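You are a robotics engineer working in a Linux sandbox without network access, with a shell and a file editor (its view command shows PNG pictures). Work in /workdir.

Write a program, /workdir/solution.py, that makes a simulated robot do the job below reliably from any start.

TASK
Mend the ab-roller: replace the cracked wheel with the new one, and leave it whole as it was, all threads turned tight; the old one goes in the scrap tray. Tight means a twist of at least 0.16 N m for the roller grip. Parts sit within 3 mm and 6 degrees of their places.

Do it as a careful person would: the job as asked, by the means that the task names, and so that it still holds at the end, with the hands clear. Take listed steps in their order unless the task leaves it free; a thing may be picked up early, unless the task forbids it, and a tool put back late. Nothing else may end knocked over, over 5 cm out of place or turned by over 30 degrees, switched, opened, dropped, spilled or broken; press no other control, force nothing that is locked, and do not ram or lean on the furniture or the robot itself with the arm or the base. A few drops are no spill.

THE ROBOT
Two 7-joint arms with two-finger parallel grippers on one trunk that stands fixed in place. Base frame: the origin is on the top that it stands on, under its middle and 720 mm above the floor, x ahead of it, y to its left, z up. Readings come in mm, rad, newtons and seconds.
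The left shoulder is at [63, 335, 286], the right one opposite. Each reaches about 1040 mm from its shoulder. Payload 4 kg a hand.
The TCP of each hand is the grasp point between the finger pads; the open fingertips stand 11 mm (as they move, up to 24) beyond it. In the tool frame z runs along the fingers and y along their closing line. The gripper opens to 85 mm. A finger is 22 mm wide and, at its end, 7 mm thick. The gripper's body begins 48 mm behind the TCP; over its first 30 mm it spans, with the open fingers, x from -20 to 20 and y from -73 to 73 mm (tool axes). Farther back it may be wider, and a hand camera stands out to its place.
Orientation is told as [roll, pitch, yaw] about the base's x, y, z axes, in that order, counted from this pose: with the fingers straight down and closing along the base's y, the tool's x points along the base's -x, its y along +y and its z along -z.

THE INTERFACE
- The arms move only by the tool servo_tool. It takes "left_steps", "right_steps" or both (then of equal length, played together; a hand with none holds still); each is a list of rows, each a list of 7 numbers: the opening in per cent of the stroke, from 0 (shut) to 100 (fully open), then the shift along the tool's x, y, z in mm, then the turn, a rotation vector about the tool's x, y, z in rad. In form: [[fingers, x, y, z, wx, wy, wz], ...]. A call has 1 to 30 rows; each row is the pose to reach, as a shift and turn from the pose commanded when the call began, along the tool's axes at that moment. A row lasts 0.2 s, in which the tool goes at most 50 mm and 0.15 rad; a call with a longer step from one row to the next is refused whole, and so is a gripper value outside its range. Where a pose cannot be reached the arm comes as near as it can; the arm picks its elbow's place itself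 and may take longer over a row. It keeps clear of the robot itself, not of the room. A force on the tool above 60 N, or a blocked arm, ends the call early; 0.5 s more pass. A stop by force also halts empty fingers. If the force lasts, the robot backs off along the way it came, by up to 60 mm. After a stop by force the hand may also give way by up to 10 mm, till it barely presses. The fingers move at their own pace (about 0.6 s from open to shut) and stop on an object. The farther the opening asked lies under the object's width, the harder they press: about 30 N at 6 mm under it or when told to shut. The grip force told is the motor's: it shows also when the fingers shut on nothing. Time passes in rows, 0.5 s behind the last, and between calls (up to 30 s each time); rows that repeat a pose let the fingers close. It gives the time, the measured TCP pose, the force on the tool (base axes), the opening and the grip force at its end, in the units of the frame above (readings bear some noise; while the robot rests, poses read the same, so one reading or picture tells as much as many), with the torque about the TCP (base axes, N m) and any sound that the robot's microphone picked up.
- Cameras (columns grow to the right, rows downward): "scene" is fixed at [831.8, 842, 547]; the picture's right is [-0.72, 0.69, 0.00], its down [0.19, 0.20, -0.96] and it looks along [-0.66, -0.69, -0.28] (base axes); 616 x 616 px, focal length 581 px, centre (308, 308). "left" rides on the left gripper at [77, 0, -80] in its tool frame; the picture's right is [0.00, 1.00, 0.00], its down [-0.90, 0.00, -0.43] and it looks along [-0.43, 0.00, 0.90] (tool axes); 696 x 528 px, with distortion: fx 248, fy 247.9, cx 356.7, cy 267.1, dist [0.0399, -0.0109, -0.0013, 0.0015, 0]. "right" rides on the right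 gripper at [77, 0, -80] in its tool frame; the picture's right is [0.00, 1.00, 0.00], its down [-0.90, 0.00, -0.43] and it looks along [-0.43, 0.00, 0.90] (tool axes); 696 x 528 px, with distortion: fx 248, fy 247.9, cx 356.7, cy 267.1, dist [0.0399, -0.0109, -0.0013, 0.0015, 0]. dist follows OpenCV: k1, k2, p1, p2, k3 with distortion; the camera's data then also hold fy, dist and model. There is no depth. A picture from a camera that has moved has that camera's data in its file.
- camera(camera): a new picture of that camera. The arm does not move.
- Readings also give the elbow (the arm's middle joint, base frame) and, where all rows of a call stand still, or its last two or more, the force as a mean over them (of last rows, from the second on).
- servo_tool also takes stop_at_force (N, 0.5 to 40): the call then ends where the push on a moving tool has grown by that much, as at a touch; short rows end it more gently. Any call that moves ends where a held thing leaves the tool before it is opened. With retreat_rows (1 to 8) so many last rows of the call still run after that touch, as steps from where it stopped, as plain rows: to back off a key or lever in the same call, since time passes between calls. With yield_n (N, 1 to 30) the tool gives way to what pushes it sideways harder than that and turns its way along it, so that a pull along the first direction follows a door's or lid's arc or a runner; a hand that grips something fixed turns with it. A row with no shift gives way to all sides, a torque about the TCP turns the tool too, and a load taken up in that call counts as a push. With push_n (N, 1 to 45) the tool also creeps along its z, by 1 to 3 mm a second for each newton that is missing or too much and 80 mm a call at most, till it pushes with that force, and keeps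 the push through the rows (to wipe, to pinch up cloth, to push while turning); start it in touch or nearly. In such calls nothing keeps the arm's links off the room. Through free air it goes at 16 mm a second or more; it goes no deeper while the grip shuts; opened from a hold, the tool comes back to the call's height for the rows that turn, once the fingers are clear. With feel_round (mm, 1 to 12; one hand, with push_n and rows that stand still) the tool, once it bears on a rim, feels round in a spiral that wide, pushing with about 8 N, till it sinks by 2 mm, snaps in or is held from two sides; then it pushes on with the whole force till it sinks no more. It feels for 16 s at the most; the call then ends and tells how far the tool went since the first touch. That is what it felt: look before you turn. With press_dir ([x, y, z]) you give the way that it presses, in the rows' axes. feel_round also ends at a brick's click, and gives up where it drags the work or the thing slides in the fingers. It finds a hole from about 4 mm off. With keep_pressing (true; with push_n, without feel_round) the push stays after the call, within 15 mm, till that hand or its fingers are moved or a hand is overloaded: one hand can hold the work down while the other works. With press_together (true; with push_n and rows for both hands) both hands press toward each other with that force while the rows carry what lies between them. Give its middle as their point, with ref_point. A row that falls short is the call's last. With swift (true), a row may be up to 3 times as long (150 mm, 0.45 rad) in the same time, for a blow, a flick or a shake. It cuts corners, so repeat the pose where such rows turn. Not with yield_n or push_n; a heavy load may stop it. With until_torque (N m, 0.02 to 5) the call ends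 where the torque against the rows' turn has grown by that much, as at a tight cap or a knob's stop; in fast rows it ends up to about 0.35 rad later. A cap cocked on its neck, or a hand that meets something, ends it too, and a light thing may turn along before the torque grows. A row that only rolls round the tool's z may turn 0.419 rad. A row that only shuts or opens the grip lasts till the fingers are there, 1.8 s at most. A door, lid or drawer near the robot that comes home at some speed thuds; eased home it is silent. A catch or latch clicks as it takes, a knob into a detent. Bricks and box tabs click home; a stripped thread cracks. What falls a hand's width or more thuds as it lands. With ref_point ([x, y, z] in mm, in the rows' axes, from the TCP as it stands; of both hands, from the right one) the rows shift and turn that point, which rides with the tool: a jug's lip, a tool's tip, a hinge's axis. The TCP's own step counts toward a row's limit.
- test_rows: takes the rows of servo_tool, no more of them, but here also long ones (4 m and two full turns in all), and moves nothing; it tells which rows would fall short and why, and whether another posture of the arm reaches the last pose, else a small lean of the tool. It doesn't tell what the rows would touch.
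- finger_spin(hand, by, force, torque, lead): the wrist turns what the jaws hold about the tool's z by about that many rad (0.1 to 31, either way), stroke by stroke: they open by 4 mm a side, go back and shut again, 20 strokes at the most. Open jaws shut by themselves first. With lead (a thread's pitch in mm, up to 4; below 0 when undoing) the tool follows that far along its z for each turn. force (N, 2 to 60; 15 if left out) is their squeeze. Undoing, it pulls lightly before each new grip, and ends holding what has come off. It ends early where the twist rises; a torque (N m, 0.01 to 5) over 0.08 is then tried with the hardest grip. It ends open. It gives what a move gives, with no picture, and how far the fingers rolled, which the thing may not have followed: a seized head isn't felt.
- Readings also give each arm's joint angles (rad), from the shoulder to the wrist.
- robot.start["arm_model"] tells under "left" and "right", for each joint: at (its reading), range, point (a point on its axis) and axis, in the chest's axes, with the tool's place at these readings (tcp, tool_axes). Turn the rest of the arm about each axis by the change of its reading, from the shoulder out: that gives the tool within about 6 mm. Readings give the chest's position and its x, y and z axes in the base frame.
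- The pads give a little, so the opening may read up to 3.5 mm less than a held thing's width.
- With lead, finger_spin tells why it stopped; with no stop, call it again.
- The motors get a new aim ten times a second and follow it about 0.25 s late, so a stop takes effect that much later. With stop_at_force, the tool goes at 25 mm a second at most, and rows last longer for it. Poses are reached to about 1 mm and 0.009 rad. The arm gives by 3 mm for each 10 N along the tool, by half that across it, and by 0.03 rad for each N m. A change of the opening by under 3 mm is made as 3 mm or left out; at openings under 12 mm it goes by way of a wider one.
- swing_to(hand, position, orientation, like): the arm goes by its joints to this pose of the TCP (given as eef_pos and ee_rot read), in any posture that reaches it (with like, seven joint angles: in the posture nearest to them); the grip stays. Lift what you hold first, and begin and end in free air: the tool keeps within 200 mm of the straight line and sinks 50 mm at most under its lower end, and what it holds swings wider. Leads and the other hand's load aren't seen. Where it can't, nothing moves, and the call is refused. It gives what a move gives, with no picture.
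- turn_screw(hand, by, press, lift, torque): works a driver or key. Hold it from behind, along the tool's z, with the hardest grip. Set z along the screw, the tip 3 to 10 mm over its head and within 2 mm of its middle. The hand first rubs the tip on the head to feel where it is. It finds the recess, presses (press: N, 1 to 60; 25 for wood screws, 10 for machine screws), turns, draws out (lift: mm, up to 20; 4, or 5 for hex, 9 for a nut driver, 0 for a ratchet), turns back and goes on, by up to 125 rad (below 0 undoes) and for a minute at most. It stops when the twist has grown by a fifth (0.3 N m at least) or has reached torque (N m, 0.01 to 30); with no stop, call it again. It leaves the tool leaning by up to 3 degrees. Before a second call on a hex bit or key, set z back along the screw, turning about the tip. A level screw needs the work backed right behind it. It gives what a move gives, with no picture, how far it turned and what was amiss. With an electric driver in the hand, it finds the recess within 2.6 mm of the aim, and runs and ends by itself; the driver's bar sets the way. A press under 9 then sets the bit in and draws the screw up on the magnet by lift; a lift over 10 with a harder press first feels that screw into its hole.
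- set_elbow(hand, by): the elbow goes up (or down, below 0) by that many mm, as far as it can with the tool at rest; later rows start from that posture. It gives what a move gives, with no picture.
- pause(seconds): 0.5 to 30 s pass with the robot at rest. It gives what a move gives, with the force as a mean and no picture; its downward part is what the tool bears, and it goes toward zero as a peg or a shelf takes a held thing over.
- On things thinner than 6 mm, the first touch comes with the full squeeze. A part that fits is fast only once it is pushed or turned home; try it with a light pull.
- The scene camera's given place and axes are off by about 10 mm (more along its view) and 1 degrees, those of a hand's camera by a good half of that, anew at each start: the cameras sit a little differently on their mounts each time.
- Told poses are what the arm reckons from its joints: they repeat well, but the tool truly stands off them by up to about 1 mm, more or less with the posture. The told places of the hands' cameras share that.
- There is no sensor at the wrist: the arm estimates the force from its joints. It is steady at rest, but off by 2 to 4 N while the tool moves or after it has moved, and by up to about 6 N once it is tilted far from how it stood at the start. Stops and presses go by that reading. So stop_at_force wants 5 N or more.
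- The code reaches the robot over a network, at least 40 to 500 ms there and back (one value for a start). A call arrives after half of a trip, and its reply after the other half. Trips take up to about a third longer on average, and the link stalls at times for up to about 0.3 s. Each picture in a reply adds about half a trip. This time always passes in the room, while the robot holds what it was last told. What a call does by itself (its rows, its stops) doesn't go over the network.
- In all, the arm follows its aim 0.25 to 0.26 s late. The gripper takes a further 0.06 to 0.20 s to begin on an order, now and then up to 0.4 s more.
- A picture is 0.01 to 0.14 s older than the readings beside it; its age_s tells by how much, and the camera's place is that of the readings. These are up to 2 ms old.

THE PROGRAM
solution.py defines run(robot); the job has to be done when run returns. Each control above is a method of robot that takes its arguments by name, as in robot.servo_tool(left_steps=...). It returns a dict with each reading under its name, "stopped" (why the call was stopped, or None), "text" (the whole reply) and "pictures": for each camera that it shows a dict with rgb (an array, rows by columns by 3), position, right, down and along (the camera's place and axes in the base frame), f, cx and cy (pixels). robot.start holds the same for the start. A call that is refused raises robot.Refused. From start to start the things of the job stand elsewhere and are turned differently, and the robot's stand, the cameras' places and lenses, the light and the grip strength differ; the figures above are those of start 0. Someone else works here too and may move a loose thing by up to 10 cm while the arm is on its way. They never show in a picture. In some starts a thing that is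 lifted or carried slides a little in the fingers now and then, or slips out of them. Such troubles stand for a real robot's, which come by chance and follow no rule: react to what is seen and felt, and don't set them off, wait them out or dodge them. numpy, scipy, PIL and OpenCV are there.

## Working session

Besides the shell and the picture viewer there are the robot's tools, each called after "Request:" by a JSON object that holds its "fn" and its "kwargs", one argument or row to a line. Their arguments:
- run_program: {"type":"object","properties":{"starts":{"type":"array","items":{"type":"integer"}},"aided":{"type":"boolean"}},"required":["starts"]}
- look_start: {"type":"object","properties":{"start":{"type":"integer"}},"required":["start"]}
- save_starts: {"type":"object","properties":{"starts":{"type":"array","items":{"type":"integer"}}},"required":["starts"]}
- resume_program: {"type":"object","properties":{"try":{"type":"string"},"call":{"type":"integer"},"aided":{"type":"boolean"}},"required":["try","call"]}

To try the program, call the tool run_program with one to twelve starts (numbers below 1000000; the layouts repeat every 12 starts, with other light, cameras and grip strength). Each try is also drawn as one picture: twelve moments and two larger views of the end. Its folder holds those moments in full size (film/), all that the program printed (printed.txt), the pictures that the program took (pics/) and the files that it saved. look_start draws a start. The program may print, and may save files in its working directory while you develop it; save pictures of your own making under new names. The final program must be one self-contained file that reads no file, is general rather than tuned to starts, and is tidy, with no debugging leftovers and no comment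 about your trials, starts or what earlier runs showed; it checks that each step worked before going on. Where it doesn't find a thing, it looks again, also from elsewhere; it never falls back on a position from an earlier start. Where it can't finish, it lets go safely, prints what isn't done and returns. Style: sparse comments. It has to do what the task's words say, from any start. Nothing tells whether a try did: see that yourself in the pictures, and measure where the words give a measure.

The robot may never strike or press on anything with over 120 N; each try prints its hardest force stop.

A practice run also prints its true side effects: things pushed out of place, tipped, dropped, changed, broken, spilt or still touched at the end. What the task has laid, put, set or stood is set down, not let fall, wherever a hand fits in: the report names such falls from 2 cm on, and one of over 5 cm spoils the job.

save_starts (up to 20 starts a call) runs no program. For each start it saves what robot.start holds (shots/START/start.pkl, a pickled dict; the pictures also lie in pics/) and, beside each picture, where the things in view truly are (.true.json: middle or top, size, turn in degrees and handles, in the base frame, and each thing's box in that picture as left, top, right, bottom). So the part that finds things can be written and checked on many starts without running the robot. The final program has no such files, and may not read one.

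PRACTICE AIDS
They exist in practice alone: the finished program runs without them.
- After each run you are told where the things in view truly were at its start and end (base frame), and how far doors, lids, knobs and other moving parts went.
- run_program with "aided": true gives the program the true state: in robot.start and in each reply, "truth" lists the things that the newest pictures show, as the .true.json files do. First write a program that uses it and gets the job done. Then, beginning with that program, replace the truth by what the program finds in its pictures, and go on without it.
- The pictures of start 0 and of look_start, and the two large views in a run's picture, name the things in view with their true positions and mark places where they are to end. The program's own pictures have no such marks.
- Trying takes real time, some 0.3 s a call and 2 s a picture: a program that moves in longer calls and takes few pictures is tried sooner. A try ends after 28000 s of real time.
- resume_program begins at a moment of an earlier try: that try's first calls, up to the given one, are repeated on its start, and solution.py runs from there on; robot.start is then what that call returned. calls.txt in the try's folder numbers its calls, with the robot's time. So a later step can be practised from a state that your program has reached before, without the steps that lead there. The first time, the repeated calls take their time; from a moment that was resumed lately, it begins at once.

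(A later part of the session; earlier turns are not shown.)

View /tmp/z.png

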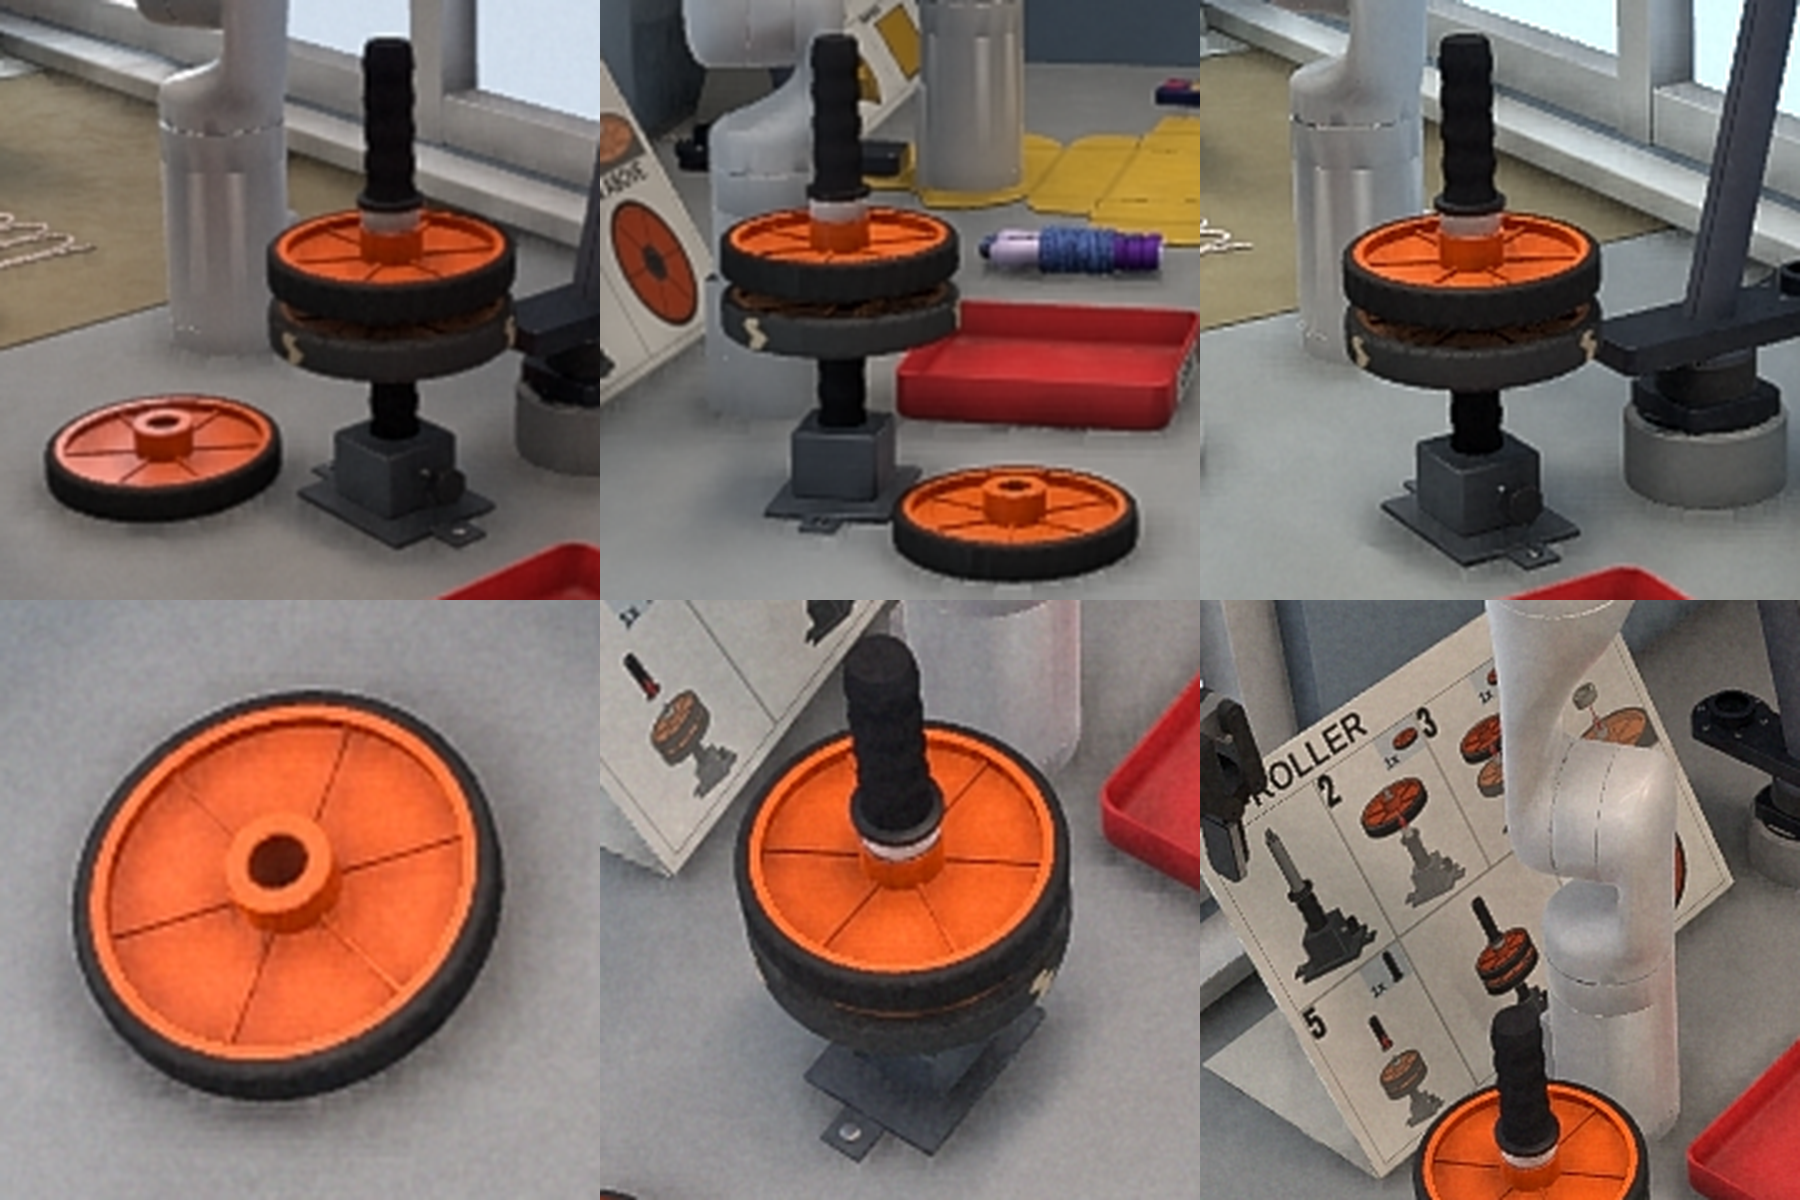

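```bash
cd /workdir; mkdir -p dev; cat > dev/lib0.py <<'EOF'
import numpy as np, pickle
from scipy.spatial.transform import Rotation as Rot
DOWN = np.diag([-1.0, 1.0, -1.0])
def frame(yaw, pitch=0.0):
    return Rot.from_euler('xyz', [0, pitch, yaw]).as_matrix() @ DOWN
class Arm:
    def __init__(s, robot, side):
        s.robot, s.side = robot, side
        s.last = robot.start
        s.grip = 100 if s.width > 80 else (0 if s.last[side+'_finger_force']>3 else s.width/0.85)
    def g(s, k): return np.array(s.last[f'{s.side}_{k}'], float)
    @property
    def pos(s): return s.g('eef_pos')
    @property
    def width(s): return float(s.g('grip_width'))
    @property
    def R(s): return Rot.from_euler('xyz', s.g('ee_rot')).as_matrix() @ DOWN
    def show(s, tag=''):
        r = s.last
        extra = [l for l in r['text'].split('\n') if not l.startswith(('left_', 'right_', 'chest', 'time'))]
        print(tag, 't', r['time'], 'p', s.g('eef_pos'), 'r', s.g('ee_rot'), 'F', s.g('force'), 'M', s.g('moment'), 'w', s.width, s.g('finger_force'), 'q', s.g('joint angles'), r['stopped'], extra)
    def rows(s, rows, **kw):
        s.last = s.robot.servo_tool(**{s.side + '_steps': [[float(v) for v in r] for r in rows]}, **kw)
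        s.grip = rows[-1][0]
        return s.last
    def go(s, p=None, R=None, grip=None, step=40, turn=0.14, hold=0, **kw):
        p = s.pos if p is None else np.array(p, float)
        R = s.R if R is None else R
        grip = s.grip if grip is None else grip
        while True:
            d = s.R.T @ (p - s.pos)
            w = Rot.from_matrix(s.R.T @ R).as_rotvec()
            n = max(1, int(np.ceil(max(np.linalg.norm(d) / step, np.linalg.norm(w) / turn))))
            rows = [[grip, *(d * min(i, n) / n), *(w * min(i, n) / n)] for i in range(1, n + 1 + hold)]
            s.rows(rows[:30], **kw)
            if len(rows) <= 30 or s.last['stopped']: return s.last
    def call(s, name, **kw):
        s.last = getattr(s.robot, name)(**kw); return s.last
    def look(s, cam=None):
        r = s.robot.camera(camera=cam or s.side)
        return r['pictures'][cam or s.side]
def truth(r, name):
    t = r['truth']
    t = t['things'] if isinstance(t, dict) and 'things' in t else t
    return [x for x in t if x['name'] == name]
EOF
cat dev/lib0.py > solution.py; cat >> solution.py <<'EOF'
def run(robot):
    print(robot.start['truth'])
    print([m for m in dir(robot) if not m.startswith('_')])
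    a = Arm(robot, 'right')
    c = np.array([150.3, -20.0])
    a.go([250, -100, 450], frame(-1.2)); a.show('mid'); print(a.last.keys(), a.last['pictures'].keys()); print(a.last['text'])
    for yaw in (-0.3, -1.87, -3.44):
        a.go([*c, 340], frame(yaw)); a.show('above')
        a.go([*c, 340], frame(yaw)); a.show('above2')
        a.look()
    r = robot.camera(camera='scene'); print(r.keys(), r['text'])
    print(robot.test_rows(right_steps=[[100,0,0,50,0,0,0],[100,0,0,50,0,0,2.0],[100,0,900,50,0,0,0]]))
    a.go([*c, 275], frame(-3.44)); a.show('down')
    a.rows([[30,0,0,0,0,0,0]]*4); a.show('grip')
    a.look()
    a.rows([[60,0,0,0,0,0,0]]*2); a.show('open')
    a.go([*c, 275], frame(-1.87)); a.show('down')
    a.rows([[60,0,0,0,0,0,0]]*3); a.show('rest')
    a.rows([[30,0,0,0,0,0,0]]*4); a.show('grip')
    a.call('finger_spin', hand='right', by=-6.28, force=30, lead=-2.0); a.show('spin')
    print(truth(robot.camera(camera='scene'), 'roller grip'))
    a.call('finger_spin', hand='right', by=-6.28, force=30, lead=-2.0); a.show('spin')
    print(truth(robot.camera(camera='scene'), 'roller grip'))
EOF
```

```text
(no output)
```

Request:
{"fn": "run_program", "kwargs": {
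  "starts": [0],
  "aided": true
}}

```text
start 0: the program ran to its end; ended at 108 s after 23 calls; force stops 0; side effects: none; picture: runs/002_start0/film.png
truly, at the start (base frame, mm): wheel middle [231.0, -156.0, 18.0], turned 144.0 degrees; wheel middle [151.0, -20.0, 166.0], turned 90.0 degrees; white spacer middle [150.0, -20.0, 190.0], turned 90.0 degrees; roller grip middle [151.0, -20.0, 246.0], turned 90.0 degrees; cracked wheel middle [151.0, -20.0, 130.0], turned 90.0 degrees; scrap top [241.0, 230.0, 4.0], turned 90.0 degrees
truly, at the end (base frame, mm): wheel middle [231.0, -156.0, 18.0], turned 144.0 degrees; wheel middle [151.0, -20.0, 166.0], turned 90.0 degrees; white spacer middle [150.0, -20.0, 190.0], turned 90.0 degrees; roller grip middle [151.0, -20.0, 250.0], turned 90.0 degrees; cracked wheel middle [151.0, -20.0, 130.0], turned 90.0 degrees; scrap top [241.0, 230.0, 4.0], turned 90.0 degrees; scrap tray middle [241.0, 230.0, 18.0], turned 90.0 degrees
 'cracked wheel', 'centre': [151.0, -20.0, 130.0], 'size': [150.0, 150.0, 36.0], 'yaw': 90.0, 'tilt': 0, 'foot_top_z': [112.0, 148.0]}, {'name': 'scrap', 'top': [241.0, 230.0, 4.0], 'size': [184.0, 184.0], 'yaw': 90.0}, {'name': 'scrap tray', 'centre': [241.0, 230.0, 18.0], 'size': [190.0, 190.0, 35.0], 'yaw': 90.0, 'tilt': 0, 'foot_top_z': [0.0, 35.0]}], 'pictures': {}}
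down t 18.1 p [149.5 -20.5 274.7] r [0.005 0.    2.842] F [ 0.9 -1.7 -1.4] M [ 0.16 -0.14  0.02] w 85.1 0.1 q [ 0.955  0.096 -0.36   1.876  0.035  1.182 -1.627] None ["right joints allow a turn about the tool's z of: [1.396, -4.712]"]
grip t 20.4 p [150.2 -19.5 275.3] r [0.    0.    2.841] F [ 3.   3.1 -0.6] M [-0.2  -0.13  0.07] w 31.9 29.0 q [ 0.953  0.094 -0.36   1.876  0.037  1.178 -1.627] None ["right joints allow a turn about the tool's z of: [1.396, -4.712]"]
open t 22.5 p [149.6 -20.1 275.3] r [0.    0.    2.841] F [-0.1  0.7 -1. ] M [-0.18 -0.29 -0.01] w 50.8 0.1 q [ 0.955  0.093 -0.36   1.878  0.035  1.176 -1.627] None ["right joints allow a turn about the tool's z of: [1.396, -4.712]"]
down t 25.8 p [150.8 -20.1 274.9] r [-0.005 -0.002 -1.868] F [ 1.2 -0.3 -1.3] M [-0.12  0.09 -0.07] w 50.8 0.0 q [ 0.831  0.105 -0.49   1.873  0.047  1.178 -0.063] None ["right joints allow a turn about the tool's z of: [2.967, -3.142]"]
rest t 27.2 p [150.9 -20.1 274.8] r [-0.005 -0.002 -1.871] F [ 1.2 -0.3 -1.2] M [-0.12  0.1  -0.08] w 50.8 0.0 q [ 0.831  0.105 -0.49   1.873  0.047  1.178 -0.065] None ["right joints allow a turn about the tool's z of: [2.967, -3.142]"]
grip t 29.2 p [150.8 -20.1 274.9] r [-0.004 -0.002 -1.871] F [ 1.  -0.4 -0.9] M [-0.11  0.08 -0.1 ] w 31.9 28.6 q [ 0.831  0.105 -0.49   1.873  0.049  1.178 -0.066] None ["right joints allow a turn about the tool's z of: [2.967, -3.142]"]
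spin t 77.6 p [151.  -19.8 276.4] r [-0.01   0.    -1.887] F [ 0.5  0.  -0.1] M [-0.19 -0.04 -0.04] w 47.5 0.0 q [ 0.78   0.105 -0.539  1.869  0.047  1.182 -0.08 ] None ['fingers rolled: -6.283', 'strokes: 5']
[{'name': 'roller grip', 'centre': [151.0, -20.0, 248.0], 'size': [42.0, 40.0, 100.0], 'yaw': 90.0, 'tilt': 0, 'foot_top_z': [198.0, 298.0]}]
spin t 107.2 p [150.6 -19.1 278.1] r [-0.005  0.007  1.255] F [ 1.8 -1.4 -0.9] M [ 0.08  0.22 -0.09] w 47.5 0.1 q [ 0.192  0.513 -1.59   1.845  0.527  1.351  2.48 ] None ['fingers rolled: -6.283', 'strokes: 3']
[{'name': 'roller grip', 'centre': [151.0, -20.0, 250.0], 'size': [42.0, 40.0, 100.0], 'yaw': 90.0, 'tilt': 0, 'foot_top_z': [200.0, 300.0]}]
```

```bash
cd /workdir; ls runs/002_start0 runs/002_start0/*/; cut -c1-700 runs/002_start0/printed.txt | head -62; cat runs/002_start0/calls.txt | cut -c1-200
```

```text
runs/002_start0:
calls.txt
film
film.png
pics
printed.txt
solution.py

runs/002_start0/film/:
00_0s.png
01_5s.png
02_11s.png
03_16s.png
04_16s.png
05_23s.png
06_29s.png
07_78s.png
08_78s.png
09_107s.png
10_108s.png
11_108s.png

runs/002_start0/pics/:
000_left.json
000_left.png
000_right.json
000_right.png
000_scene.json
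000_scene.png
005_right.json
005_right.png
009_right.json
009_right.png
012_right.json
012_right.png
014_scene.json
014_scene.png
018_right.json
018_right.png
027_scene.json
027_scene.png
030_scene.json
030_scene.png
[{'name': 'wheel', 'centre': [231.0, -156.0, 18.0], 'size': [150.0, 150.0, 36.0], 'yaw': 144.0, 'tilt': 0, 'foot_top_z': [0.0, 36.0]}, {'name': 'wheel', 'centre': [151.0, -20.0, 166.0], 'size': [150.0, 150.0, 36.0], 'yaw': 90.0, 'tilt': 0, 'foot_top_z': [148.0, 184.0]}, {'name': 'white spacer', 'centre': [150.0, -20.0, 190.0], 'size': [35.0, 33.0, 12.0], 'yaw': 90.0, 'tilt': 0, 'foot_top_z': [184.0, 196.0]}, {'name': 'roller grip', 'centre': [151.0, -20.0, 246.0], 'size': [42.0, 40.0, 100.0], 'yaw': 90.0, 'tilt': 0, 'foot_top_z': [196.0, 296.0]}, {'name': 'cracked wheel', 'centre': [151.0, -20.0, 130.0], 'size': [150.0, 150.0, 36.0], 'yaw': 90.0, 'tilt': 0, 'foot_top_z': [112.0, 148.0]}, {'n
['Refused', 'start']
mid t 2.6 p [ 250.2 -100.   450. ] r [ 0.002  0.002 -1.204] F [ 3.  -1.7  0.9] M [0.16 0.34 0.01] w 85.1 0.1 q [ 0.674 -0.024 -0.194  1.426 -0.005  1.738  1.068] None ["right joints allow a turn about the tool's z of: [4.014, -1.92]"]
dict_keys(['stopped', 'text', 'time', 'left_eef_pos', 'left_ee_rot', 'left_force', 'left_moment', 'left_grip_width', 'left_finger_force', 'left_joint angles', 'left_elbow', 'right_eef_pos', 'right_ee_rot', 'right_force', 'right_moment', 'right_grip_width', 'right_finger_force', 'right_joint angles', 'right_elbow', "right joints allow a turn about the tool's z of", 'chest position', 'chest axes', 'truth', 'pictures']) dict_keys([])
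time: 2.6
left_eef_pos: [355.5, 124.0, 451.4]
left_ee_rot: [0.0, 0.0, 0.0]
left_force: [0.2, -0.1, 0.0]
left_moment: [0.04, 0.04, 0.0]
left_grip_width: 85.1
left_finger_force: 0.1
left_joint angles: [0.494, 0.127, -0.134, 1.262, 0.017, 1.756, 2.517]
left_elbow: [109.0, 309.8, 702.9]
right_eef_pos: [250.2, -100.0, 450.0]
right_ee_rot: [0.002, 0.002, -1.204]
right_force: [3.0, -1.7, 0.9]
right_moment: [0.16, 0.34, 0.01]
right_grip_width: 85.1
right_finger_force: 0.1
right_joint angles: [0.674, -0.024, -0.194, 1.426, -0.005, 1.738, 1.068]
right_elbow: [55.1, -340.9, 706.0]
right joints allow a turn about the tool's z of: [4.014, -1.92]
chest position: [0.1, 0.0, 285.8]
chest axes: [[1.0, 0.0, 0.0], [0.0, 1.0, 0.0], [0.0, 0.0, 1.0]]
above t 5.0 p [149.1 -20.8 339.9] r [-0.005  0.002 -0.298] F [ 2.4  0.  -0.2] M [-0.15  0.33  0.08] w 85.1 0.0 q [ 0.883  0.049 -0.422  1.709  0.019  1.393  1.534] None ["right joints allow a turn about the tool's z of: [4.538, -1.396]"]
above2 t 6.1 p [150.3 -19.9 340.4] r [ 0.003 -0.002 -0.3  ] F [-0.5 -0.5 -0.9] M [-0.14 -0.1   0.  ] w 85.1 0.0 q [ 0.881  0.045 -0.422  1.71   0.021  1.386  1.534] None ["right joints allow a turn about the tool's z of: [4.538, -1.396]"]
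above t 9.8 p [150.8 -20.2 340. ] r [-0.002 -0.003 -1.868] F [ 2.9 -0.2  2. ] M [-0.1   0.44 -0.04] w 85.1 0.0 q [ 0.915  0.049 -0.384  1.709  0.017  1.391 -0.028] None ["right joints allow a turn about the tool's z of: [2.967, -2.967]"]
above2 t 10.8 p [150.  -19.6 340. ] r [ 0.004  0.005 -1.873] F [ 0.5 -1.8  1.1] M [0.12 0.14 0.02] w 85.1 0.0 q [ 0.918  0.044 -0.386  1.712  0.019  1.384 -0.038] None ["right joints allow a turn about the tool's z of: [2.967, -2.967]"]
above t 14.6 p [150.4 -20.  339.3] r [2.000e-03 0.000e+00 2.847e+00] F [-0.5 -0.2 -2.1] M [-0.12 -0.13  0.  ] w 85.1 0.1 q [ 0.949  0.047 -0.349  1.71   0.016  1.389 -1.597] None ["right joints allow a turn about the tool's z of: [1.396, -4.538]"]
above2 t 15.7 p [150.7 -20.  340.3] r [2.000e-03 0.000e+00 2.842e+00] F [-0.5 -1.5  0.9] M [ 0.09 -0.14 -0.03] w 85.1 0.1 q [ 0.949  0.047 -0.349  1.707  0.016  1.393 -1.602] None ["right joints allow a turn about the tool's z of: [1.396, -4.538]"]
dict_keys(['stopped', 'text', 'taken', 'truth', 'pictures']) taken
{'stopped': None, 'text': "right hand would fall short: row 3 (row 3: the arm would meet the robot's body; short by 673.0 mm and 1.501 rad; another posture of the arm reaches the last pose)", 'right hand would fall short': "row 3 (row 3: the arm would meet the robot's body; short by 673.0 mm and 1.501 rad; another posture of the arm reaches the last pose)", 'truth': [{'name': 'wheel', 'centre': [231.0, -156.0, 18.0], 'size': [150.0, 150.0, 36.0], 'yaw': 144.0, 'tilt': 0, 'foot_top_z': [0.0, 36.0]}, {'name': 'wheel', 'centre': [151.0, -20.0, 166.0], 'size': [150.0, 150.0, 36.0], 'yaw': 90.0, 'tilt': 0, 'foot_top_z': [148.0, 184.0]}, {'name': 'white spacer', 'centre': [150.0, -20.0, 190.0], 's
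down t 18.1 p [149.5 -20.5 274.7] r [0.005 0.    2.842] F [ 0.9 -1.7 -1.4] M [ 0.16 -0.14  0.02] w 85.1 0.1 q [ 0.955  0.096 -0.36   1.876  0.035  1.182 -1.627] None ["right joints allow a turn about the tool's z of: [1.396, -4.712]"]
grip t 20.4 p [150.2 -19.5 275.3] r [0.    0.    2.841] F [ 3.   3.1 -0.6] M [-0.2  -0.13  0.07] w 31.9 29.0 q [ 0.953  0.094 -0.36   1.876  0.037  1.178 -1.627] None ["right joints allow a turn about the tool's z of: [1.396, -4.712]"]
open t 22.5 p [149.6 -20.1 275.3] r [0.    0.    2.841] F [-0.1  0.7 -1. ] M [-0.18 -0.29 -0.01] w 50.8 0.1 q [ 0.955  0.093 -0.36   1.878  0.035  1.176 -1.627] None ["right joints allow a turn about the tool's z of: [1.396, -4.712]"]
down t 25.8 p [150.8 -20.1 274.9] r [-0.005 -0.002 -1.868] F [ 1.2 -0.3 -1.3] M [-0.12  0.09 -0.07] w 50.8 0.0 q [ 0.831  0.105 -0.49   1.873  0.047  1.178 -0.063] None ["right joints allow a turn about the tool's z of: [2.967, -3.142]"]
rest t 27.2 p [150.9 -20.1 274.8] r [-0.005 -0.002 -1.871] F [ 1.2 -0.3 -1.2] M [-0.12  0.1  -0.08] w 50.8 0.0 q [ 0.831  0.105 -0.49   1.873  0.047  1.178 -0.065] None ["right joints allow a turn about the tool's z of: [2.967, -3.142]"]
grip t 29.2 p [150.8 -20.1 274.9] r [-0.004 -0.002 -1.871] F [ 1.  -0.4 -0.9] M [-0.11  0.08 -0.1 ] w 31.9 28.6 q [ 0.831  0.105 -0.49   1.873  0.049  1.178 -0.066] None ["right joints allow a turn about the tool's z of: [2.967, -3.142]"]
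spin t 77.6 p [151.  -19.8 276.4] r [-0.01   0.    -1.887] F [ 0.5  0.  -0.1] M [-0.19 -0.04 -0.04] w 47.5 0.0 q [ 0.78   0.105 -0.539  1.869  0.047  1.182 -0.08 ] None ['fingers rolled: -6.283', 'strokes: 5']
[{'name': 'roller grip', 'centre': [151.0, -20.0, 248.0], 'size': [42.0, 40.0, 100.0], 'yaw': 90.0, 'tilt': 0, 'foot_top_z': [198.0, 298.0]}]
spin t 107.2 p [150.6 -19.1 278.1] r [-0.005  0.007  1.255] F [ 1.8 -1.4 -0.9] M [ 0.08  0.22 -0.09] w 47.5 0.1 q [ 0.192  0.513 -1.59   1.845  0.527  1.351  2.48 ] None ['fingers rolled: -6.283', 'strokes: 3']
[{'name': 'roller grip', 'centre': [151.0, -20.0, 250.0], 'size': [42.0, 40.0, 100.0], 'yaw': 90.0, 'tilt': 0, 'foot_top_z': [200.0, 300.0]}]
1 2.6 s servo_tool
2 5.0 s servo_tool
3 6.1 s servo_tool
4 6.4 s camera
5 9.8 s servo_tool
6 10.8 s servo_tool
7 11.3 s camera
8 14.6 s servo_tool
9 15.7 s servo_tool
10 16.0 s camera
11 16.5 s camera
12 16.9 s test_rows
13 18.1 s servo_tool
14 20.4 s servo_tool
15 20.7 s camera
16 22.5 s servo_tool
17 25.8 s servo_tool
18 27.2 s servo_tool
19 29.2 s servo_tool
20 77.6 s finger_spin
21 77.9 s camera
22 107.2 s finger_spin
23 107.5 s camera
```

View /workdir/runs/002_start0/film.png

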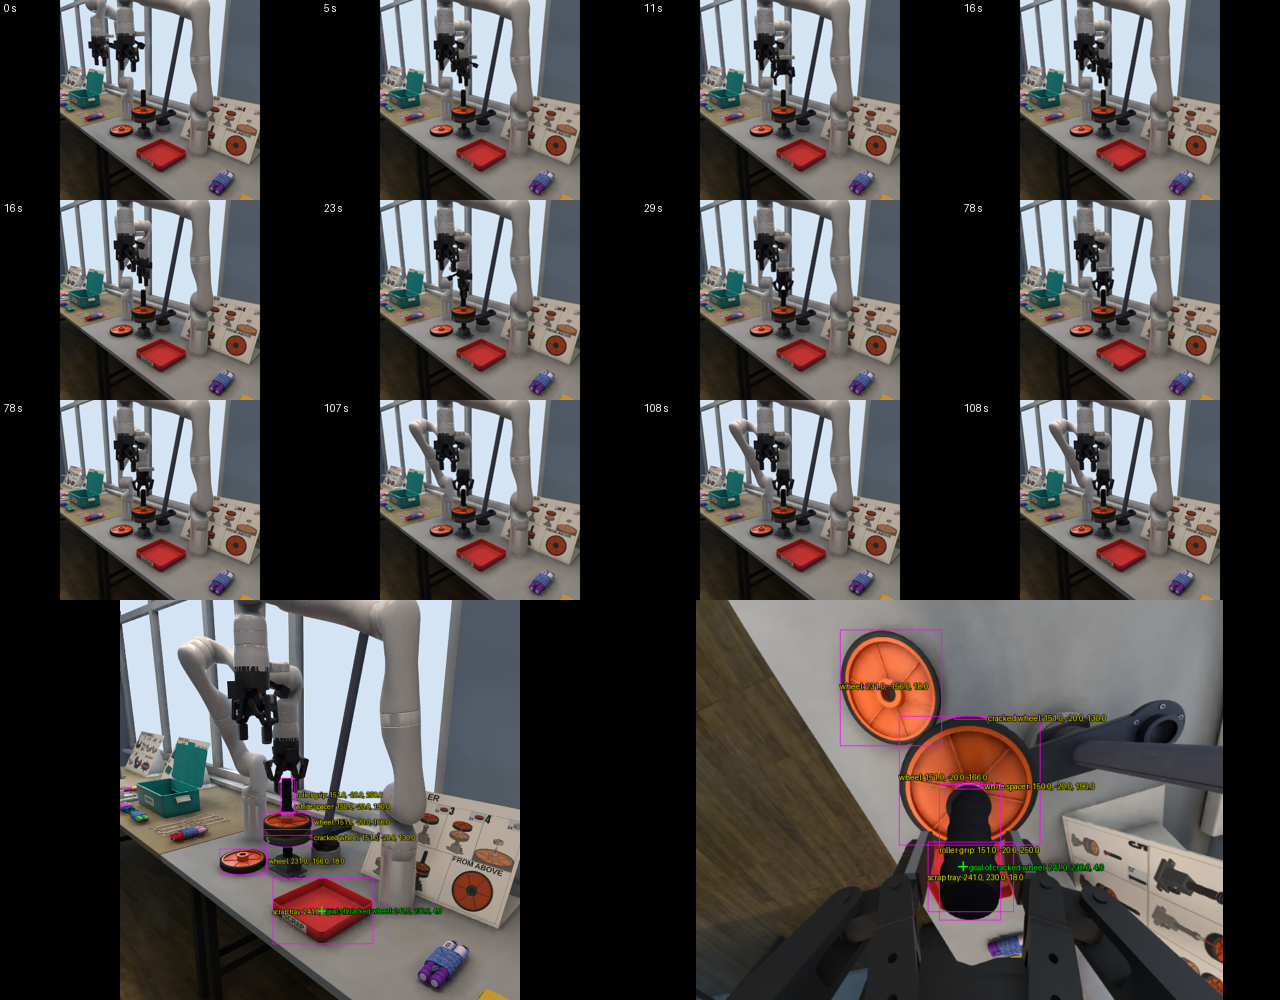

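```bash
cd /workdir; sed -i "s/if not l.startswith(('left_', 'right_', 'chest', 'time'))/if not l.startswith(('left_', 'right_', 'chest', 'time', 'right joints', 'left joints'))/" dev/lib0.py; sed -i "1a np.set_printoptions(suppress=True, precision=3, linewidth=200)" dev/lib0.py; cat dev/lib0.py > solution.py; cat >> solution.py <<'EOF'
def run(robot):
    a = Arm.__new__(Arm); a.robot=robot; a.side='right'; a.call('pause', seconds=0.5); a.grip=56
    c = np.array([150.5, -20.0])
    a.call('set_elbow', hand='right', by=200); a.show('elbow')
    a.go([*c, 280], frame(3.0)); a.show('back')
    a.go([*c, 280], frame(-1.87)); a.show('back')
    for i in range(5):
        a.call('finger_spin', hand='right', by=-6.28, force=30, lead=-2.0); a.show('spin')
        print(truth(robot.camera(camera='scene'), 'roller grip'))
        if a.width < 35: break
    a.grip = 0
    a.look()
    a.go([*c, 360], a.R, step=10, stop_at_force=15); a.show('lift')
    a.look(); a.look('scene')
EOF
python3 -c "
from PIL import Image
W=Image.new('RGB',(696*2,528*2))
for i,n in enumerate(['005','009','012','018']):
    W.paste(Image.open(f'runs/002_start0/pics/{n}_right.png'),(696*(i%2),528*(i//2)))
W.save('/tmp/z.png')"
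```

```text
(no output)
```

Request:
{"fn": "resume_program", "kwargs": {
  "try": "002_start0",
  "call": 22,
  "aided": true
}}

```text
start 0: the program ran to its end; ended at 222 s after 14 calls; force stops 0; side effects: ar grip is still touched; picture: runs/003_start0/film.png
truly, at the start (base frame, mm): wheel middle [231.0, -156.0, 18.0], turned 144.0 degrees; wheel middle [151.0, -20.0, 166.0], turned 90.0 degrees; white spacer middle [150.0, -20.0, 190.0], turned 90.0 degrees; roller grip middle [151.0, -20.0, 246.0], turned 90.0 degrees; cracked wheel middle [151.0, -20.0, 130.0], turned 90.0 degrees; scrap top [241.0, 230.0, 4.0], turned 90.0 degrees
truly, at the end (base frame, mm): wheel middle [231.0, -156.0, 18.0], turned 144.0 degrees; wheel middle [151.0, -20.0, 166.0], turned 90.0 degrees; white spacer middle [150.0, -20.0, 190.0], turned 90.0 degrees; roller grip middle [150.0, -21.0, 331.0], turned -121.0 degrees; cracked wheel middle [151.0, -20.0, 130.0], turned 90.0 degrees; scrap top [241.0, 230.0, 4.0], turned 90.0 degrees; scrap tray middle [241.0, 230.0, 18.0], turned 90.0 degrees
elbow t 110.8 p [150.6 -18.9 278.5] r [-0.005  0.007  1.255] F [-0.8 -1.8  0.2] M [ 0.22 -0.1  -0.04] w 47.5 0.1 q [ 0.436  0.175 -0.977  1.848  0.159  1.208  2.93 ] None ['right hand out of reach, approached as far as the arm can: row 1']
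back t 114.0 p [150.2 -19.8 278.6] r [ 0.    -0.004  2.608] F [-0.1 -0.3 -1. ] M [-0.17 -0.08 -0.03] w 47.5 0.1 q [ 0.553  1.21  -2.244  1.859  0.969  2.046  3.058] None ['right hand out of reach, approached as far as the arm can: row 11 (row 11: joint 6, 7 at its end (1 is at the shoulder); short by 1.0 mm and 0.122 rad)']
back t 115.0 p [149.4 -20.7 278.6] r [ 0.    -0.002  2.616] F [-0.6  0.8 -0.5] M [-0.36 -0.16 -0.03] w 47.5 0.0 q [ 0.555  1.21  -2.244  1.861  0.965  2.046  3.061] None ['right hand out of reach, approached as far as the arm can: row 1 (row 1: joint 6, 7 at its end (1 is at the shoulder); short by 1.0 mm and 0.14 rad)']
spin t 165.2 p [150.9 -19.4 280.6] r [-0.002 -0.011 -0.529] F [-0.8 -0.7  0.3] M [ 0.03 -0.25 -0.04] w 47.5 0.0 q [ 0.202  0.332 -1.389  1.843  0.353  1.262  0.92 ] None ['fingers rolled: -6.283', 'strokes: 4']
[{'name': 'roller grip', 'centre': [151.0, -20.0, 252.0], 'size': [42.0, 40.0, 100.0], 'yaw': 89.0, 'tilt': 0, 'foot_top_z': [202.0, 302.0]}]
spin t 205.9 p [150.5 -19.2 282.2] r [ 0.    -0.019 -0.529] F [-0.2 -0.7 -2.1] M [0.03 0.01 0.02] w 47.5 0.0 q [ 0.255  0.267 -1.279  1.838  0.29   1.248  0.991] None ['fingers rolled: -6.283', 'strokes: 4']
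[{'name': 'roller grip', 'centre': [151.0, -20.0, 253.0], 'size': [42.0, 40.0, 100.0], 'yaw': 89.0, 'tilt': 0, 'foot_top_z': [203.0, 303.0]}]
spin t 215.8 p [149.3 -17.9 287.5] r [-0.01   0.014  2.087] F [-0.1 -3.6 -0.3] M [ 0.48  0.08 -0.02] w 31.7 30.1 q [ 0.337  0.867 -1.929  1.826  0.808  1.682  2.896] it has come off its thread and is still held ['fingers rolled: -2.618', 'strokes: 2', 'stopped: it has come off its thread and is still held']
[{'name': 'roller grip', 'centre': [150.0, -19.0, 258.0], 'size': [42.0, 40.0, 100.0], 'yaw': -121.0, 'tilt': 2, 'foot_top_z': [208.0, 309.0]}]
lift t 220.4 p [149.7 -19.8 360.5] r [-0.01   0.014  2.087] F [ 0.   0.3 -0.8] M [-0.16 -0.14 -0.06] w 31.7 29.7 q [ 0.332  0.784 -2.     1.635  0.733  1.838  2.971] None []
```

View /tmp/z.png

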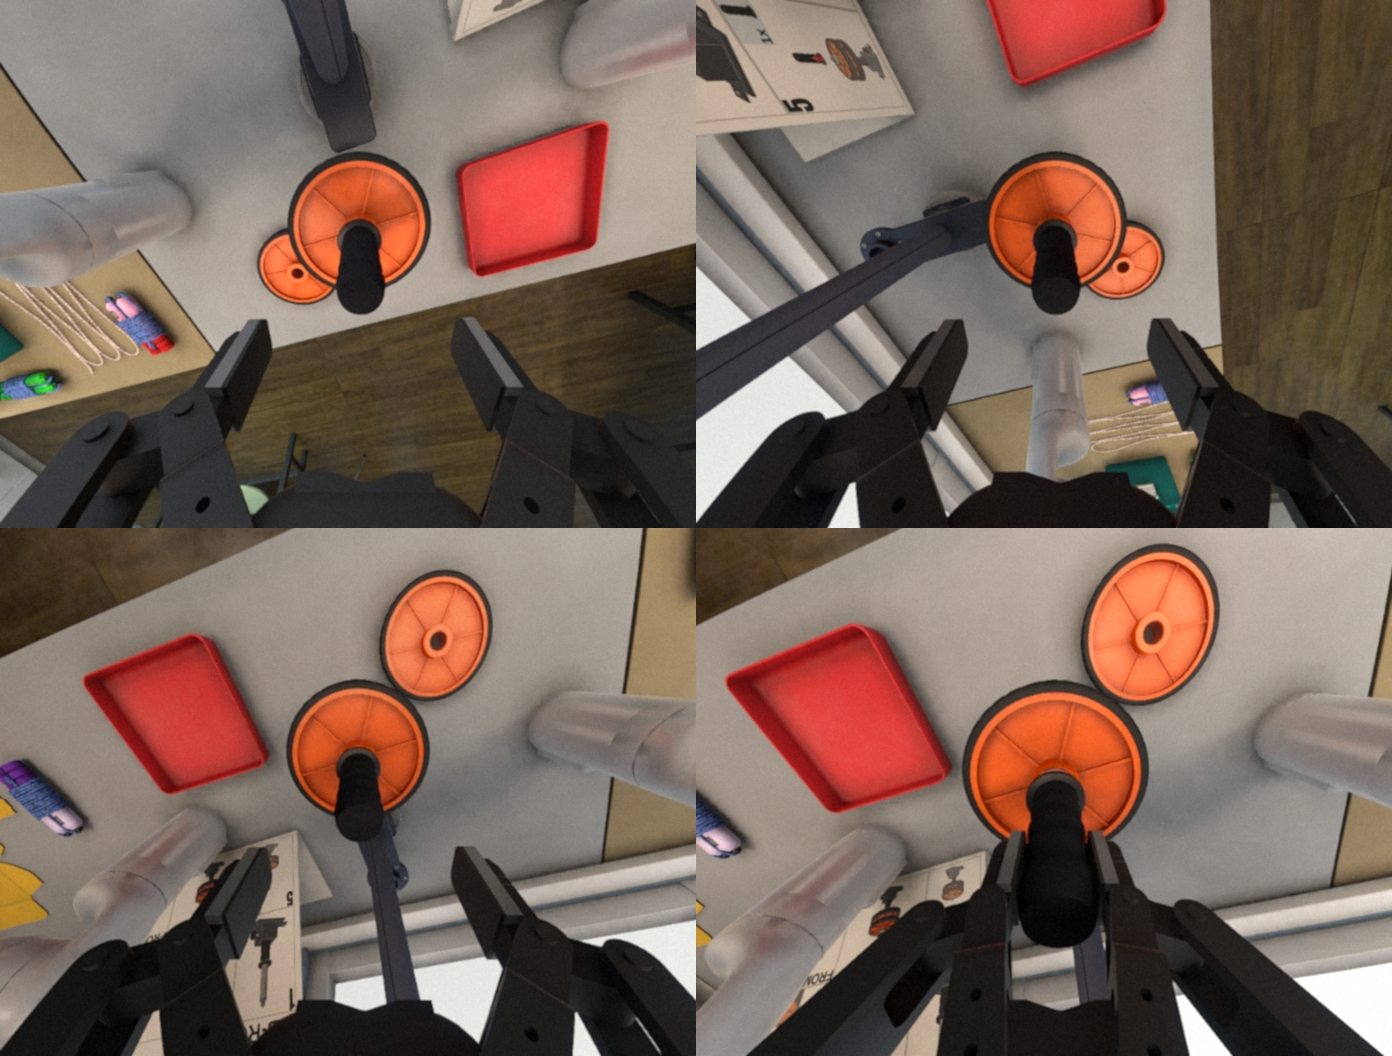

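```bash
cd /workdir; ls runs/003_start0/pics; python3 -c "
from PIL import Image
import glob
r=sorted(glob.glob('runs/003_start0/pics/*right.png')); s=sorted(glob.glob('runs/003_start0/pics/*scene.png'))
W=Image.new('RGB',(1500,600))
W.paste(Image.open(r[-2]).crop((235,130,485,430)).resize((500,600),Image.LANCZOS),(0,0))
W.paste(Image.open(r[-1]).crop((235,130,485,430)).resize((500,600),Image.LANCZOS),(500,0))
W.paste(Image.open(s[-1]).crop((210,260,310,380)).resize((500,600),Image.LANCZOS),(1000,0))
W.save('/tmp/z.png')"
```

```text
038_scene.json
038_scene.png
041_scene.json
041_scene.png
043_scene.json
043_scene.png
044_right.json
044_right.png
046_right.json
046_right.png
047_scene.json
047_scene.png
```

View /tmp/z.png

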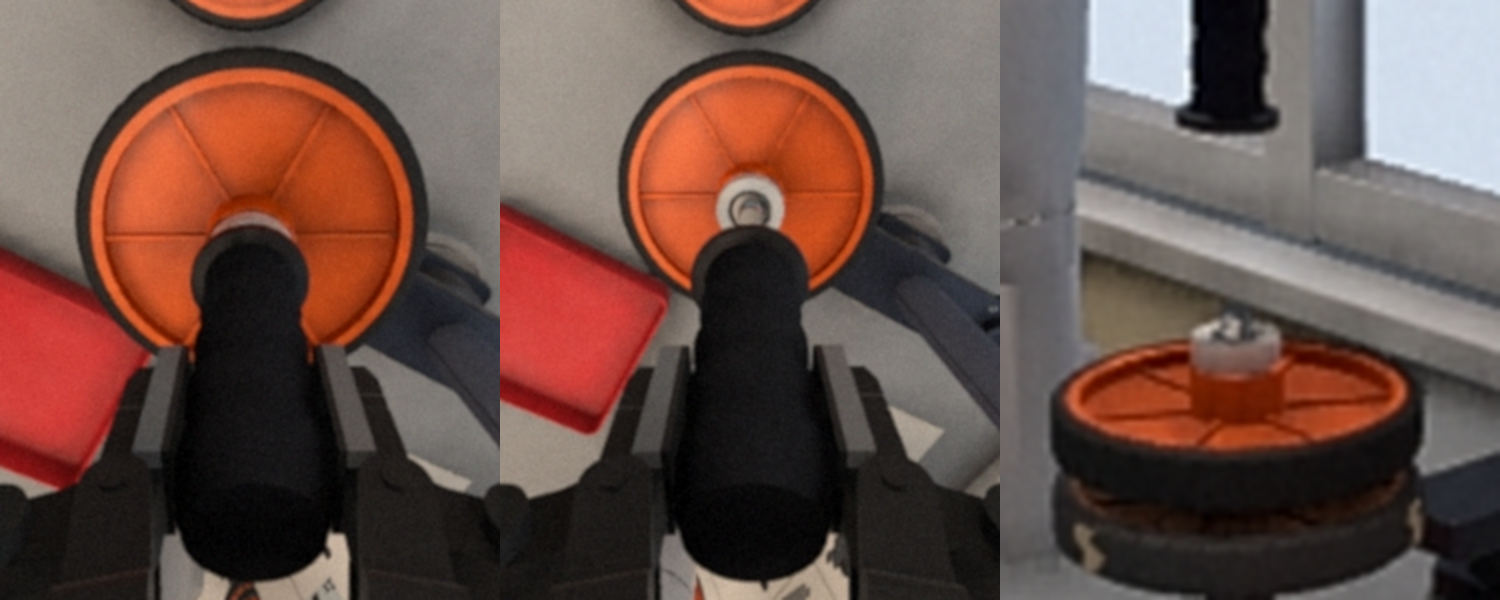

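```bash
cd /workdir; cat > dev/lib1.py <<'EOF'
import numpy as np, pickle
from scipy.spatial.transform import Rotation as Rot
np.set_printoptions(suppress=True, precision=3, linewidth=200)
DOWN = np.diag([-1.0, 1.0, -1.0])
def wrap(a): return (a + np.pi) % (2*np.pi) - np.pi
def rz(a): return Rot.from_rotvec([0, 0, a]).as_matrix()
def frame(heading, lean=0.0):
    return rz(heading) @ Rot.from_rotvec([0, lean, 0]).as_matrix() @ np.diag([1.0, -1.0, -1.0])
class Arm:
    def __init__(s, robot, side):
        s.robot, s.side = robot, side
        s.last = robot.pause(seconds=0.5)
        s.base = np.array([60.0, 330.0 if side == 'left' else -330.0])
        s.grip = 100 if s.width > 80 else (0 if s.last[side+'_finger_force']>3 else s.width/0.85)
        s.n = 0
    def g(s, k): return np.array(s.last[f'{s.side}_{k}'], float)
    @property
    def pos(s): return s.g('eef_pos')
    @property
    def width(s): return float(s.g('grip_width'))
    @property
    def R(s): return Rot.from_euler('xyz', s.g('ee_rot')).as_matrix() @ DOWN
    def az(s, p): return np.arctan2(p[1]-s.base[1], p[0]-s.base[0])
    def show(s, tag=''):
        r = s.last
        extra = [l for l in r['text'].split('\n') if not l.startswith(('left_', 'right_', 'chest', 'time', 'right joints', 'left joints'))]
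        print(tag, 't', r['time'], 'p', s.g('eef_pos'), 'r', s.g('ee_rot'), 'F', s.g('force'), 'M', s.g('moment'), 'w', s.width, s.g('finger_force'), 'q3,7', s.g('joint angles')[[2,6]], extra or '')
    def rows(s, rows, **kw):
        s.last = s.robot.servo_tool(**{s.side + '_steps': [[float(v) for v in r] for r in rows]}, **kw)
        s.grip = rows[-1][0]
        return s.last
    def follow(s, poses, grip=None, **kw):
        grip = s.grip if grip is None else grip
        for k in range(0, len(poses), 30):
            p0, R0 = s.pos, s.R
            s.rows([[grip, *(R0.T @ (p - p0)), *Rot.from_matrix(R0.T @ R).as_rotvec()] for p, R in poses[k:k+30]], **kw)
            if s.last['stopped']: break
        return s.last
    def go(s, p=None, R=None, grip=None, step=30, turn=0.14, hold=0, **kw):
        p0, R0 = s.pos, s.R
        p = p0 if p is None else np.array(p, float)
        R = R0 if R is None else R
        w = Rot.from_matrix(R0.T @ R).as_rotvec()
        n = max(1, int(np.ceil(max(np.linalg.norm(p-p0) / step, np.linalg.norm(w) / turn))))
        ts = [min(i, n)/n for i in range(1, n+1+hold)]
        return s.follow([(p0 + (p-p0)*t, R0 @ Rot.from_rotvec(w*t).as_matrix()) for t in ts], grip, **kw)
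    def travel(s, p, R, grip=None, step=35):
        def polar(p, R):
            az = s.az(p); h = np.arctan2(R[0,1], -R[1,1])
            return np.array([np.linalg.norm(p[:2]-s.base), az, p[2], wrap(h-az)]), rz(-h) @ R
        (a, A), (b, B) = polar(s.pos, s.R), polar(np.array(p, float), R)
        w = Rot.from_matrix(A.T @ B).as_rotvec(); d = b - a
        n = int(np.ceil(max(np.linalg.norm([d[0], d[1]*max(a[0], b[0]), d[2]])/step, np.hypot(d[1]+d[3], np.linalg.norm(w))/0.14, 1)))
        poses = []
        for t in np.arange(1, n+1)/n:
            r, az, z, rel = a + d*t
            poses.append((np.array([*(s.base + r*np.array([np.cos(az), np.sin(az)])), z]), rz(az+rel) @ A @ Rot.from_rotvec(w*t).as_matrix()))
        for k in range(0, n, 20):
            s.follow(poses[k:k+20], grip)
            if s.last['stopped']: break
    def fingers(s, mm): return s.rows([[mm/0.85,0,0,0,0,0,0]]*2)
    def call(s, name, **kw):
        s.last = getattr(s.robot, name)(**kw); return s.last
    def look(s, tag='', cam=None):
        r = s.robot.camera(camera=cam or s.side)
        s.n += 1
        pic = r['pictures'][cam or s.side]
        pickle.dump(dict(pic=pic, pos=s.pos, R=s.R, truth=r.get('truth'), width=s.width), open(f'v{s.n:02d}_{tag}.pkl', 'wb'))
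        return r
def truth(r, name):
    return [x for x in r['truth'] if x['name'] == name]
EOF
cat dev/lib1.py > solution.py; cat >> solution.py <<'EOF'
def run(robot):
    a = Arm(robot, 'right')
    c = np.array(truth(robot.start, 'white spacer')[0]['centre'][:2]) + [0.3, 0]
    h = a.az(c)
    a.travel([*c, 470], frame(h)); a.show('high'); a.look('high')
    for rel, z in ((1.57, 400), (1.57, 300), (0, 300), (-1.57, 300)):
        a.travel([*c, z], frame(h+rel)); a.show('cal'); a.look('cal')
    a.go([*c, 278], frame(h-1.57), grip=55); a.show('down')
    a.go([*c, 278], frame(h-1.57)); a.show('down')
    for k in range(12):
        a.fingers(0); a.show('grip')
        a.rows([[0,0,0,-i/8,0,0,-np.pi*i/8*0.999] for i in range(1,9)]); a.show('turn')
        z0 = a.pos[2]
        a.rows([[0,0,0,-2.5,0,0,0]]*3); a.show('pull')
        if a.pos[2]-z0 > 1.8: break
        a.rows([[0,0,0,2.5,0,0,0]]); 
        a.fingers(45)
        a.rows([[a.grip,0,0,0,0,0,np.pi*i/8*0.999] for i in range(1,9)]); a.show('back')
        a.go([*c, 279+k], frame(h-1.57))
    print(truth(a.look('off'), 'roller grip'))
EOF
```

```text
(no output)
```

Request:
{"fn": "run_program", "kwargs": {
  "starts": [1],
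  "aided": true
}}

```text
start 1: the program ran to its end; ended at 107 s after 66 calls; force stops 0; side effects: ar grip is still touched; picture: runs/004_start1/film.png
truly, at the start (base frame, mm): wheel middle [147.0, -744.0, 18.0], turned -137.0 degrees; wheel middle [151.0, -520.0, 166.0], turned 90.0 degrees; white spacer middle [150.0, -520.0, 190.0], turned 90.0 degrees; roller grip middle [151.0, -520.0, 246.0], turned 90.0 degrees; cracked wheel middle [151.0, -520.0, 130.0], turned 90.0 degrees; scrap top [241.0, -270.0, 4.0], turned 90.0 degrees
truly, at the end (base frame, mm): wheel middle [147.0, -744.0, 18.0], turned -137.0 degrees; wheel middle [151.0, -520.0, 166.0], turned 90.0 degrees; white spacer middle [150.0, -520.0, 190.0], turned 90.0 degrees; roller grip middle [150.0, -521.0, 256.0], turned 90.0 degrees; cracked wheel middle [151.0, -520.0, 130.0], turned 90.0 degrees; scrap top [241.0, -270.0, 4.0], turned 90.0 degrees; scrap tray middle [241.0, -270.0, 18.0], turned 90.0 degrees; leaflet middle [-145.0, -322.0, 133.0], turned 85.0 degrees
F [ 2.3  4.  -1.2] M [-0.11  0.16 -0.12] w 31.6 27.8 q3,7 [0.855 0.426] 
pull t 59.8 p [ 150.3 -519.8  282.3] r [ 0.     0.    -2.691] F [ 1.6  1.5 -7.5] M [-0.08  0.04  0.01] w 31.6 28.3 q3,7 [0.853 0.428] 
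back t 64.9 p [ 150.  -520.3  282.2] r [-0.002 -0.004  0.447] F [ 0.4  0.1 -0.8] M [0.05 0.   0.  ] w 45.6 0.0 q3,7 [ 0.284 -1.663] 
grip t 67.2 p [ 150.  -519.8  282.2] r [ 0.007 -0.002  0.453] F [-0.2  1.3 -0.4] M [0.02 0.01 0.06] w 31.6 28.1 q3,7 [ 0.286 -1.66 ] 
turn t 70.2 p [ 150.3 -519.8  282.9] r [ 0.002 -0.003 -2.695] F [-0.8  1.8  0.9] M [-0.07 -0.21 -0.12] w 31.6 27.4 q3,7 [0.845 0.389] 
pull t 71.4 p [ 150.2 -519.7  282.9] r [ 0.002 -0.003 -2.695] F [ 0.5  0.3 -8.8] M [ 0.   -0.15 -0.07] w 31.6 27.5 q3,7 [0.843 0.391] 
back t 76.5 p [ 150.3 -519.5  283.3] r [0.002 0.003 0.445] F [ 1.7  0.6 -0.2] M [0.04 0.35 0.05] w 45.6 0.0 q3,7 [ 0.318 -1.696] 
grip t 78.8 p [ 150.  -519.7  283.2] r [ 0.005 -0.002  0.449] F [-1.1  2.3  0.5] M [0.14 0.18 0.08] w 31.6 27.9 q3,7 [ 0.328 -1.682] 
turn t 81.8 p [ 150.2 -519.9  283.7] r [ 0.    -0.002 -2.692] F [-1.1  3.5  0. ] M [ 0.06  0.42 -0.05] w 31.6 27.8 q3,7 [0.845 0.398] 
pull t 83.0 p [ 150.1 -519.9  283.7] r [-0.002  0.002 -2.69 ] F [ 0.2  2.9 -4.3] M [ 0.14  0.32 -0.01] w 31.6 27.5 q3,7 [0.843 0.4  ] 
back t 88.7 p [ 150.  -520.4  283.8] r [ 0.    -0.005  0.441] F [ 1.2  0.4 -1. ] M [ 0.    0.11 -0.03] w 45.6 0.1 q3,7 [ 0.262 -1.656] 
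grip t 91.1 p [ 150.6 -519.2  283.8] r [0.    0.002 0.456] F [1.4 4.  0.1] M [-0.07 -0.09 -0.02] w 31.6 27.7 q3,7 [ 0.257 -1.66 ] 
turn t 94.0 p [ 149.7 -520.   284.5] r [-0.002 -0.007 -2.69 ] F [-2.3  4.9 -0.1] M [-0.38  0.   -0.03] w 31.6 27.3 q3,7 [0.855 0.435] 
pull t 95.3 p [ 149.7 -520.   284.6] r [-0.002 -0.005 -2.689] F [-1.8  1.9 -4.6] M [-0.1   0.18  0.03] w 31.6 27.7 q3,7 [0.853 0.435] 
back t 100.6 p [ 150.8 -519.7  284.7] r [0.002 0.005 0.448] F [ 0.6 -1.1  0.6] M [ 0.38 -0.05 -0.02] w 45.6 0.1 q3,7 [ 0.244 -1.665] 
grip t 102.9 p [ 149.4 -519.9  285.8] r [ 0.004 -0.005  0.445] F [-0.3  0.6  0.8] M [ 0.58  0.15 -0.02] w 31.6 27.5 q3,7 [ 0.258 -1.651] 
turn t 105.9 p [ 150.5 -519.7  286.4] r [ 0.     0.    -2.689] F [3.5 4.5 1.4] M [-0.09  0.08  0.02] w 31.6 28.0 q3,7 [0.846 0.426] 
pull t 107.1 p [ 149.9 -520.3  289.2] r [ 0.     0.002 -2.697] F [ 1.3  0.2 -0.5] M [ 0.06  0.21 -0.2 ] w 31.6 28.0 q3,7 [0.843 0.428] 
[{'name': 'roller grip', 'centre': [150.0, -521.0, 256.0], 'size': [42.0, 40.0, 100.0], 'yaw': 90.0, 'tilt': 0, 'foot_top_z': [206.0, 306.0]}]
```

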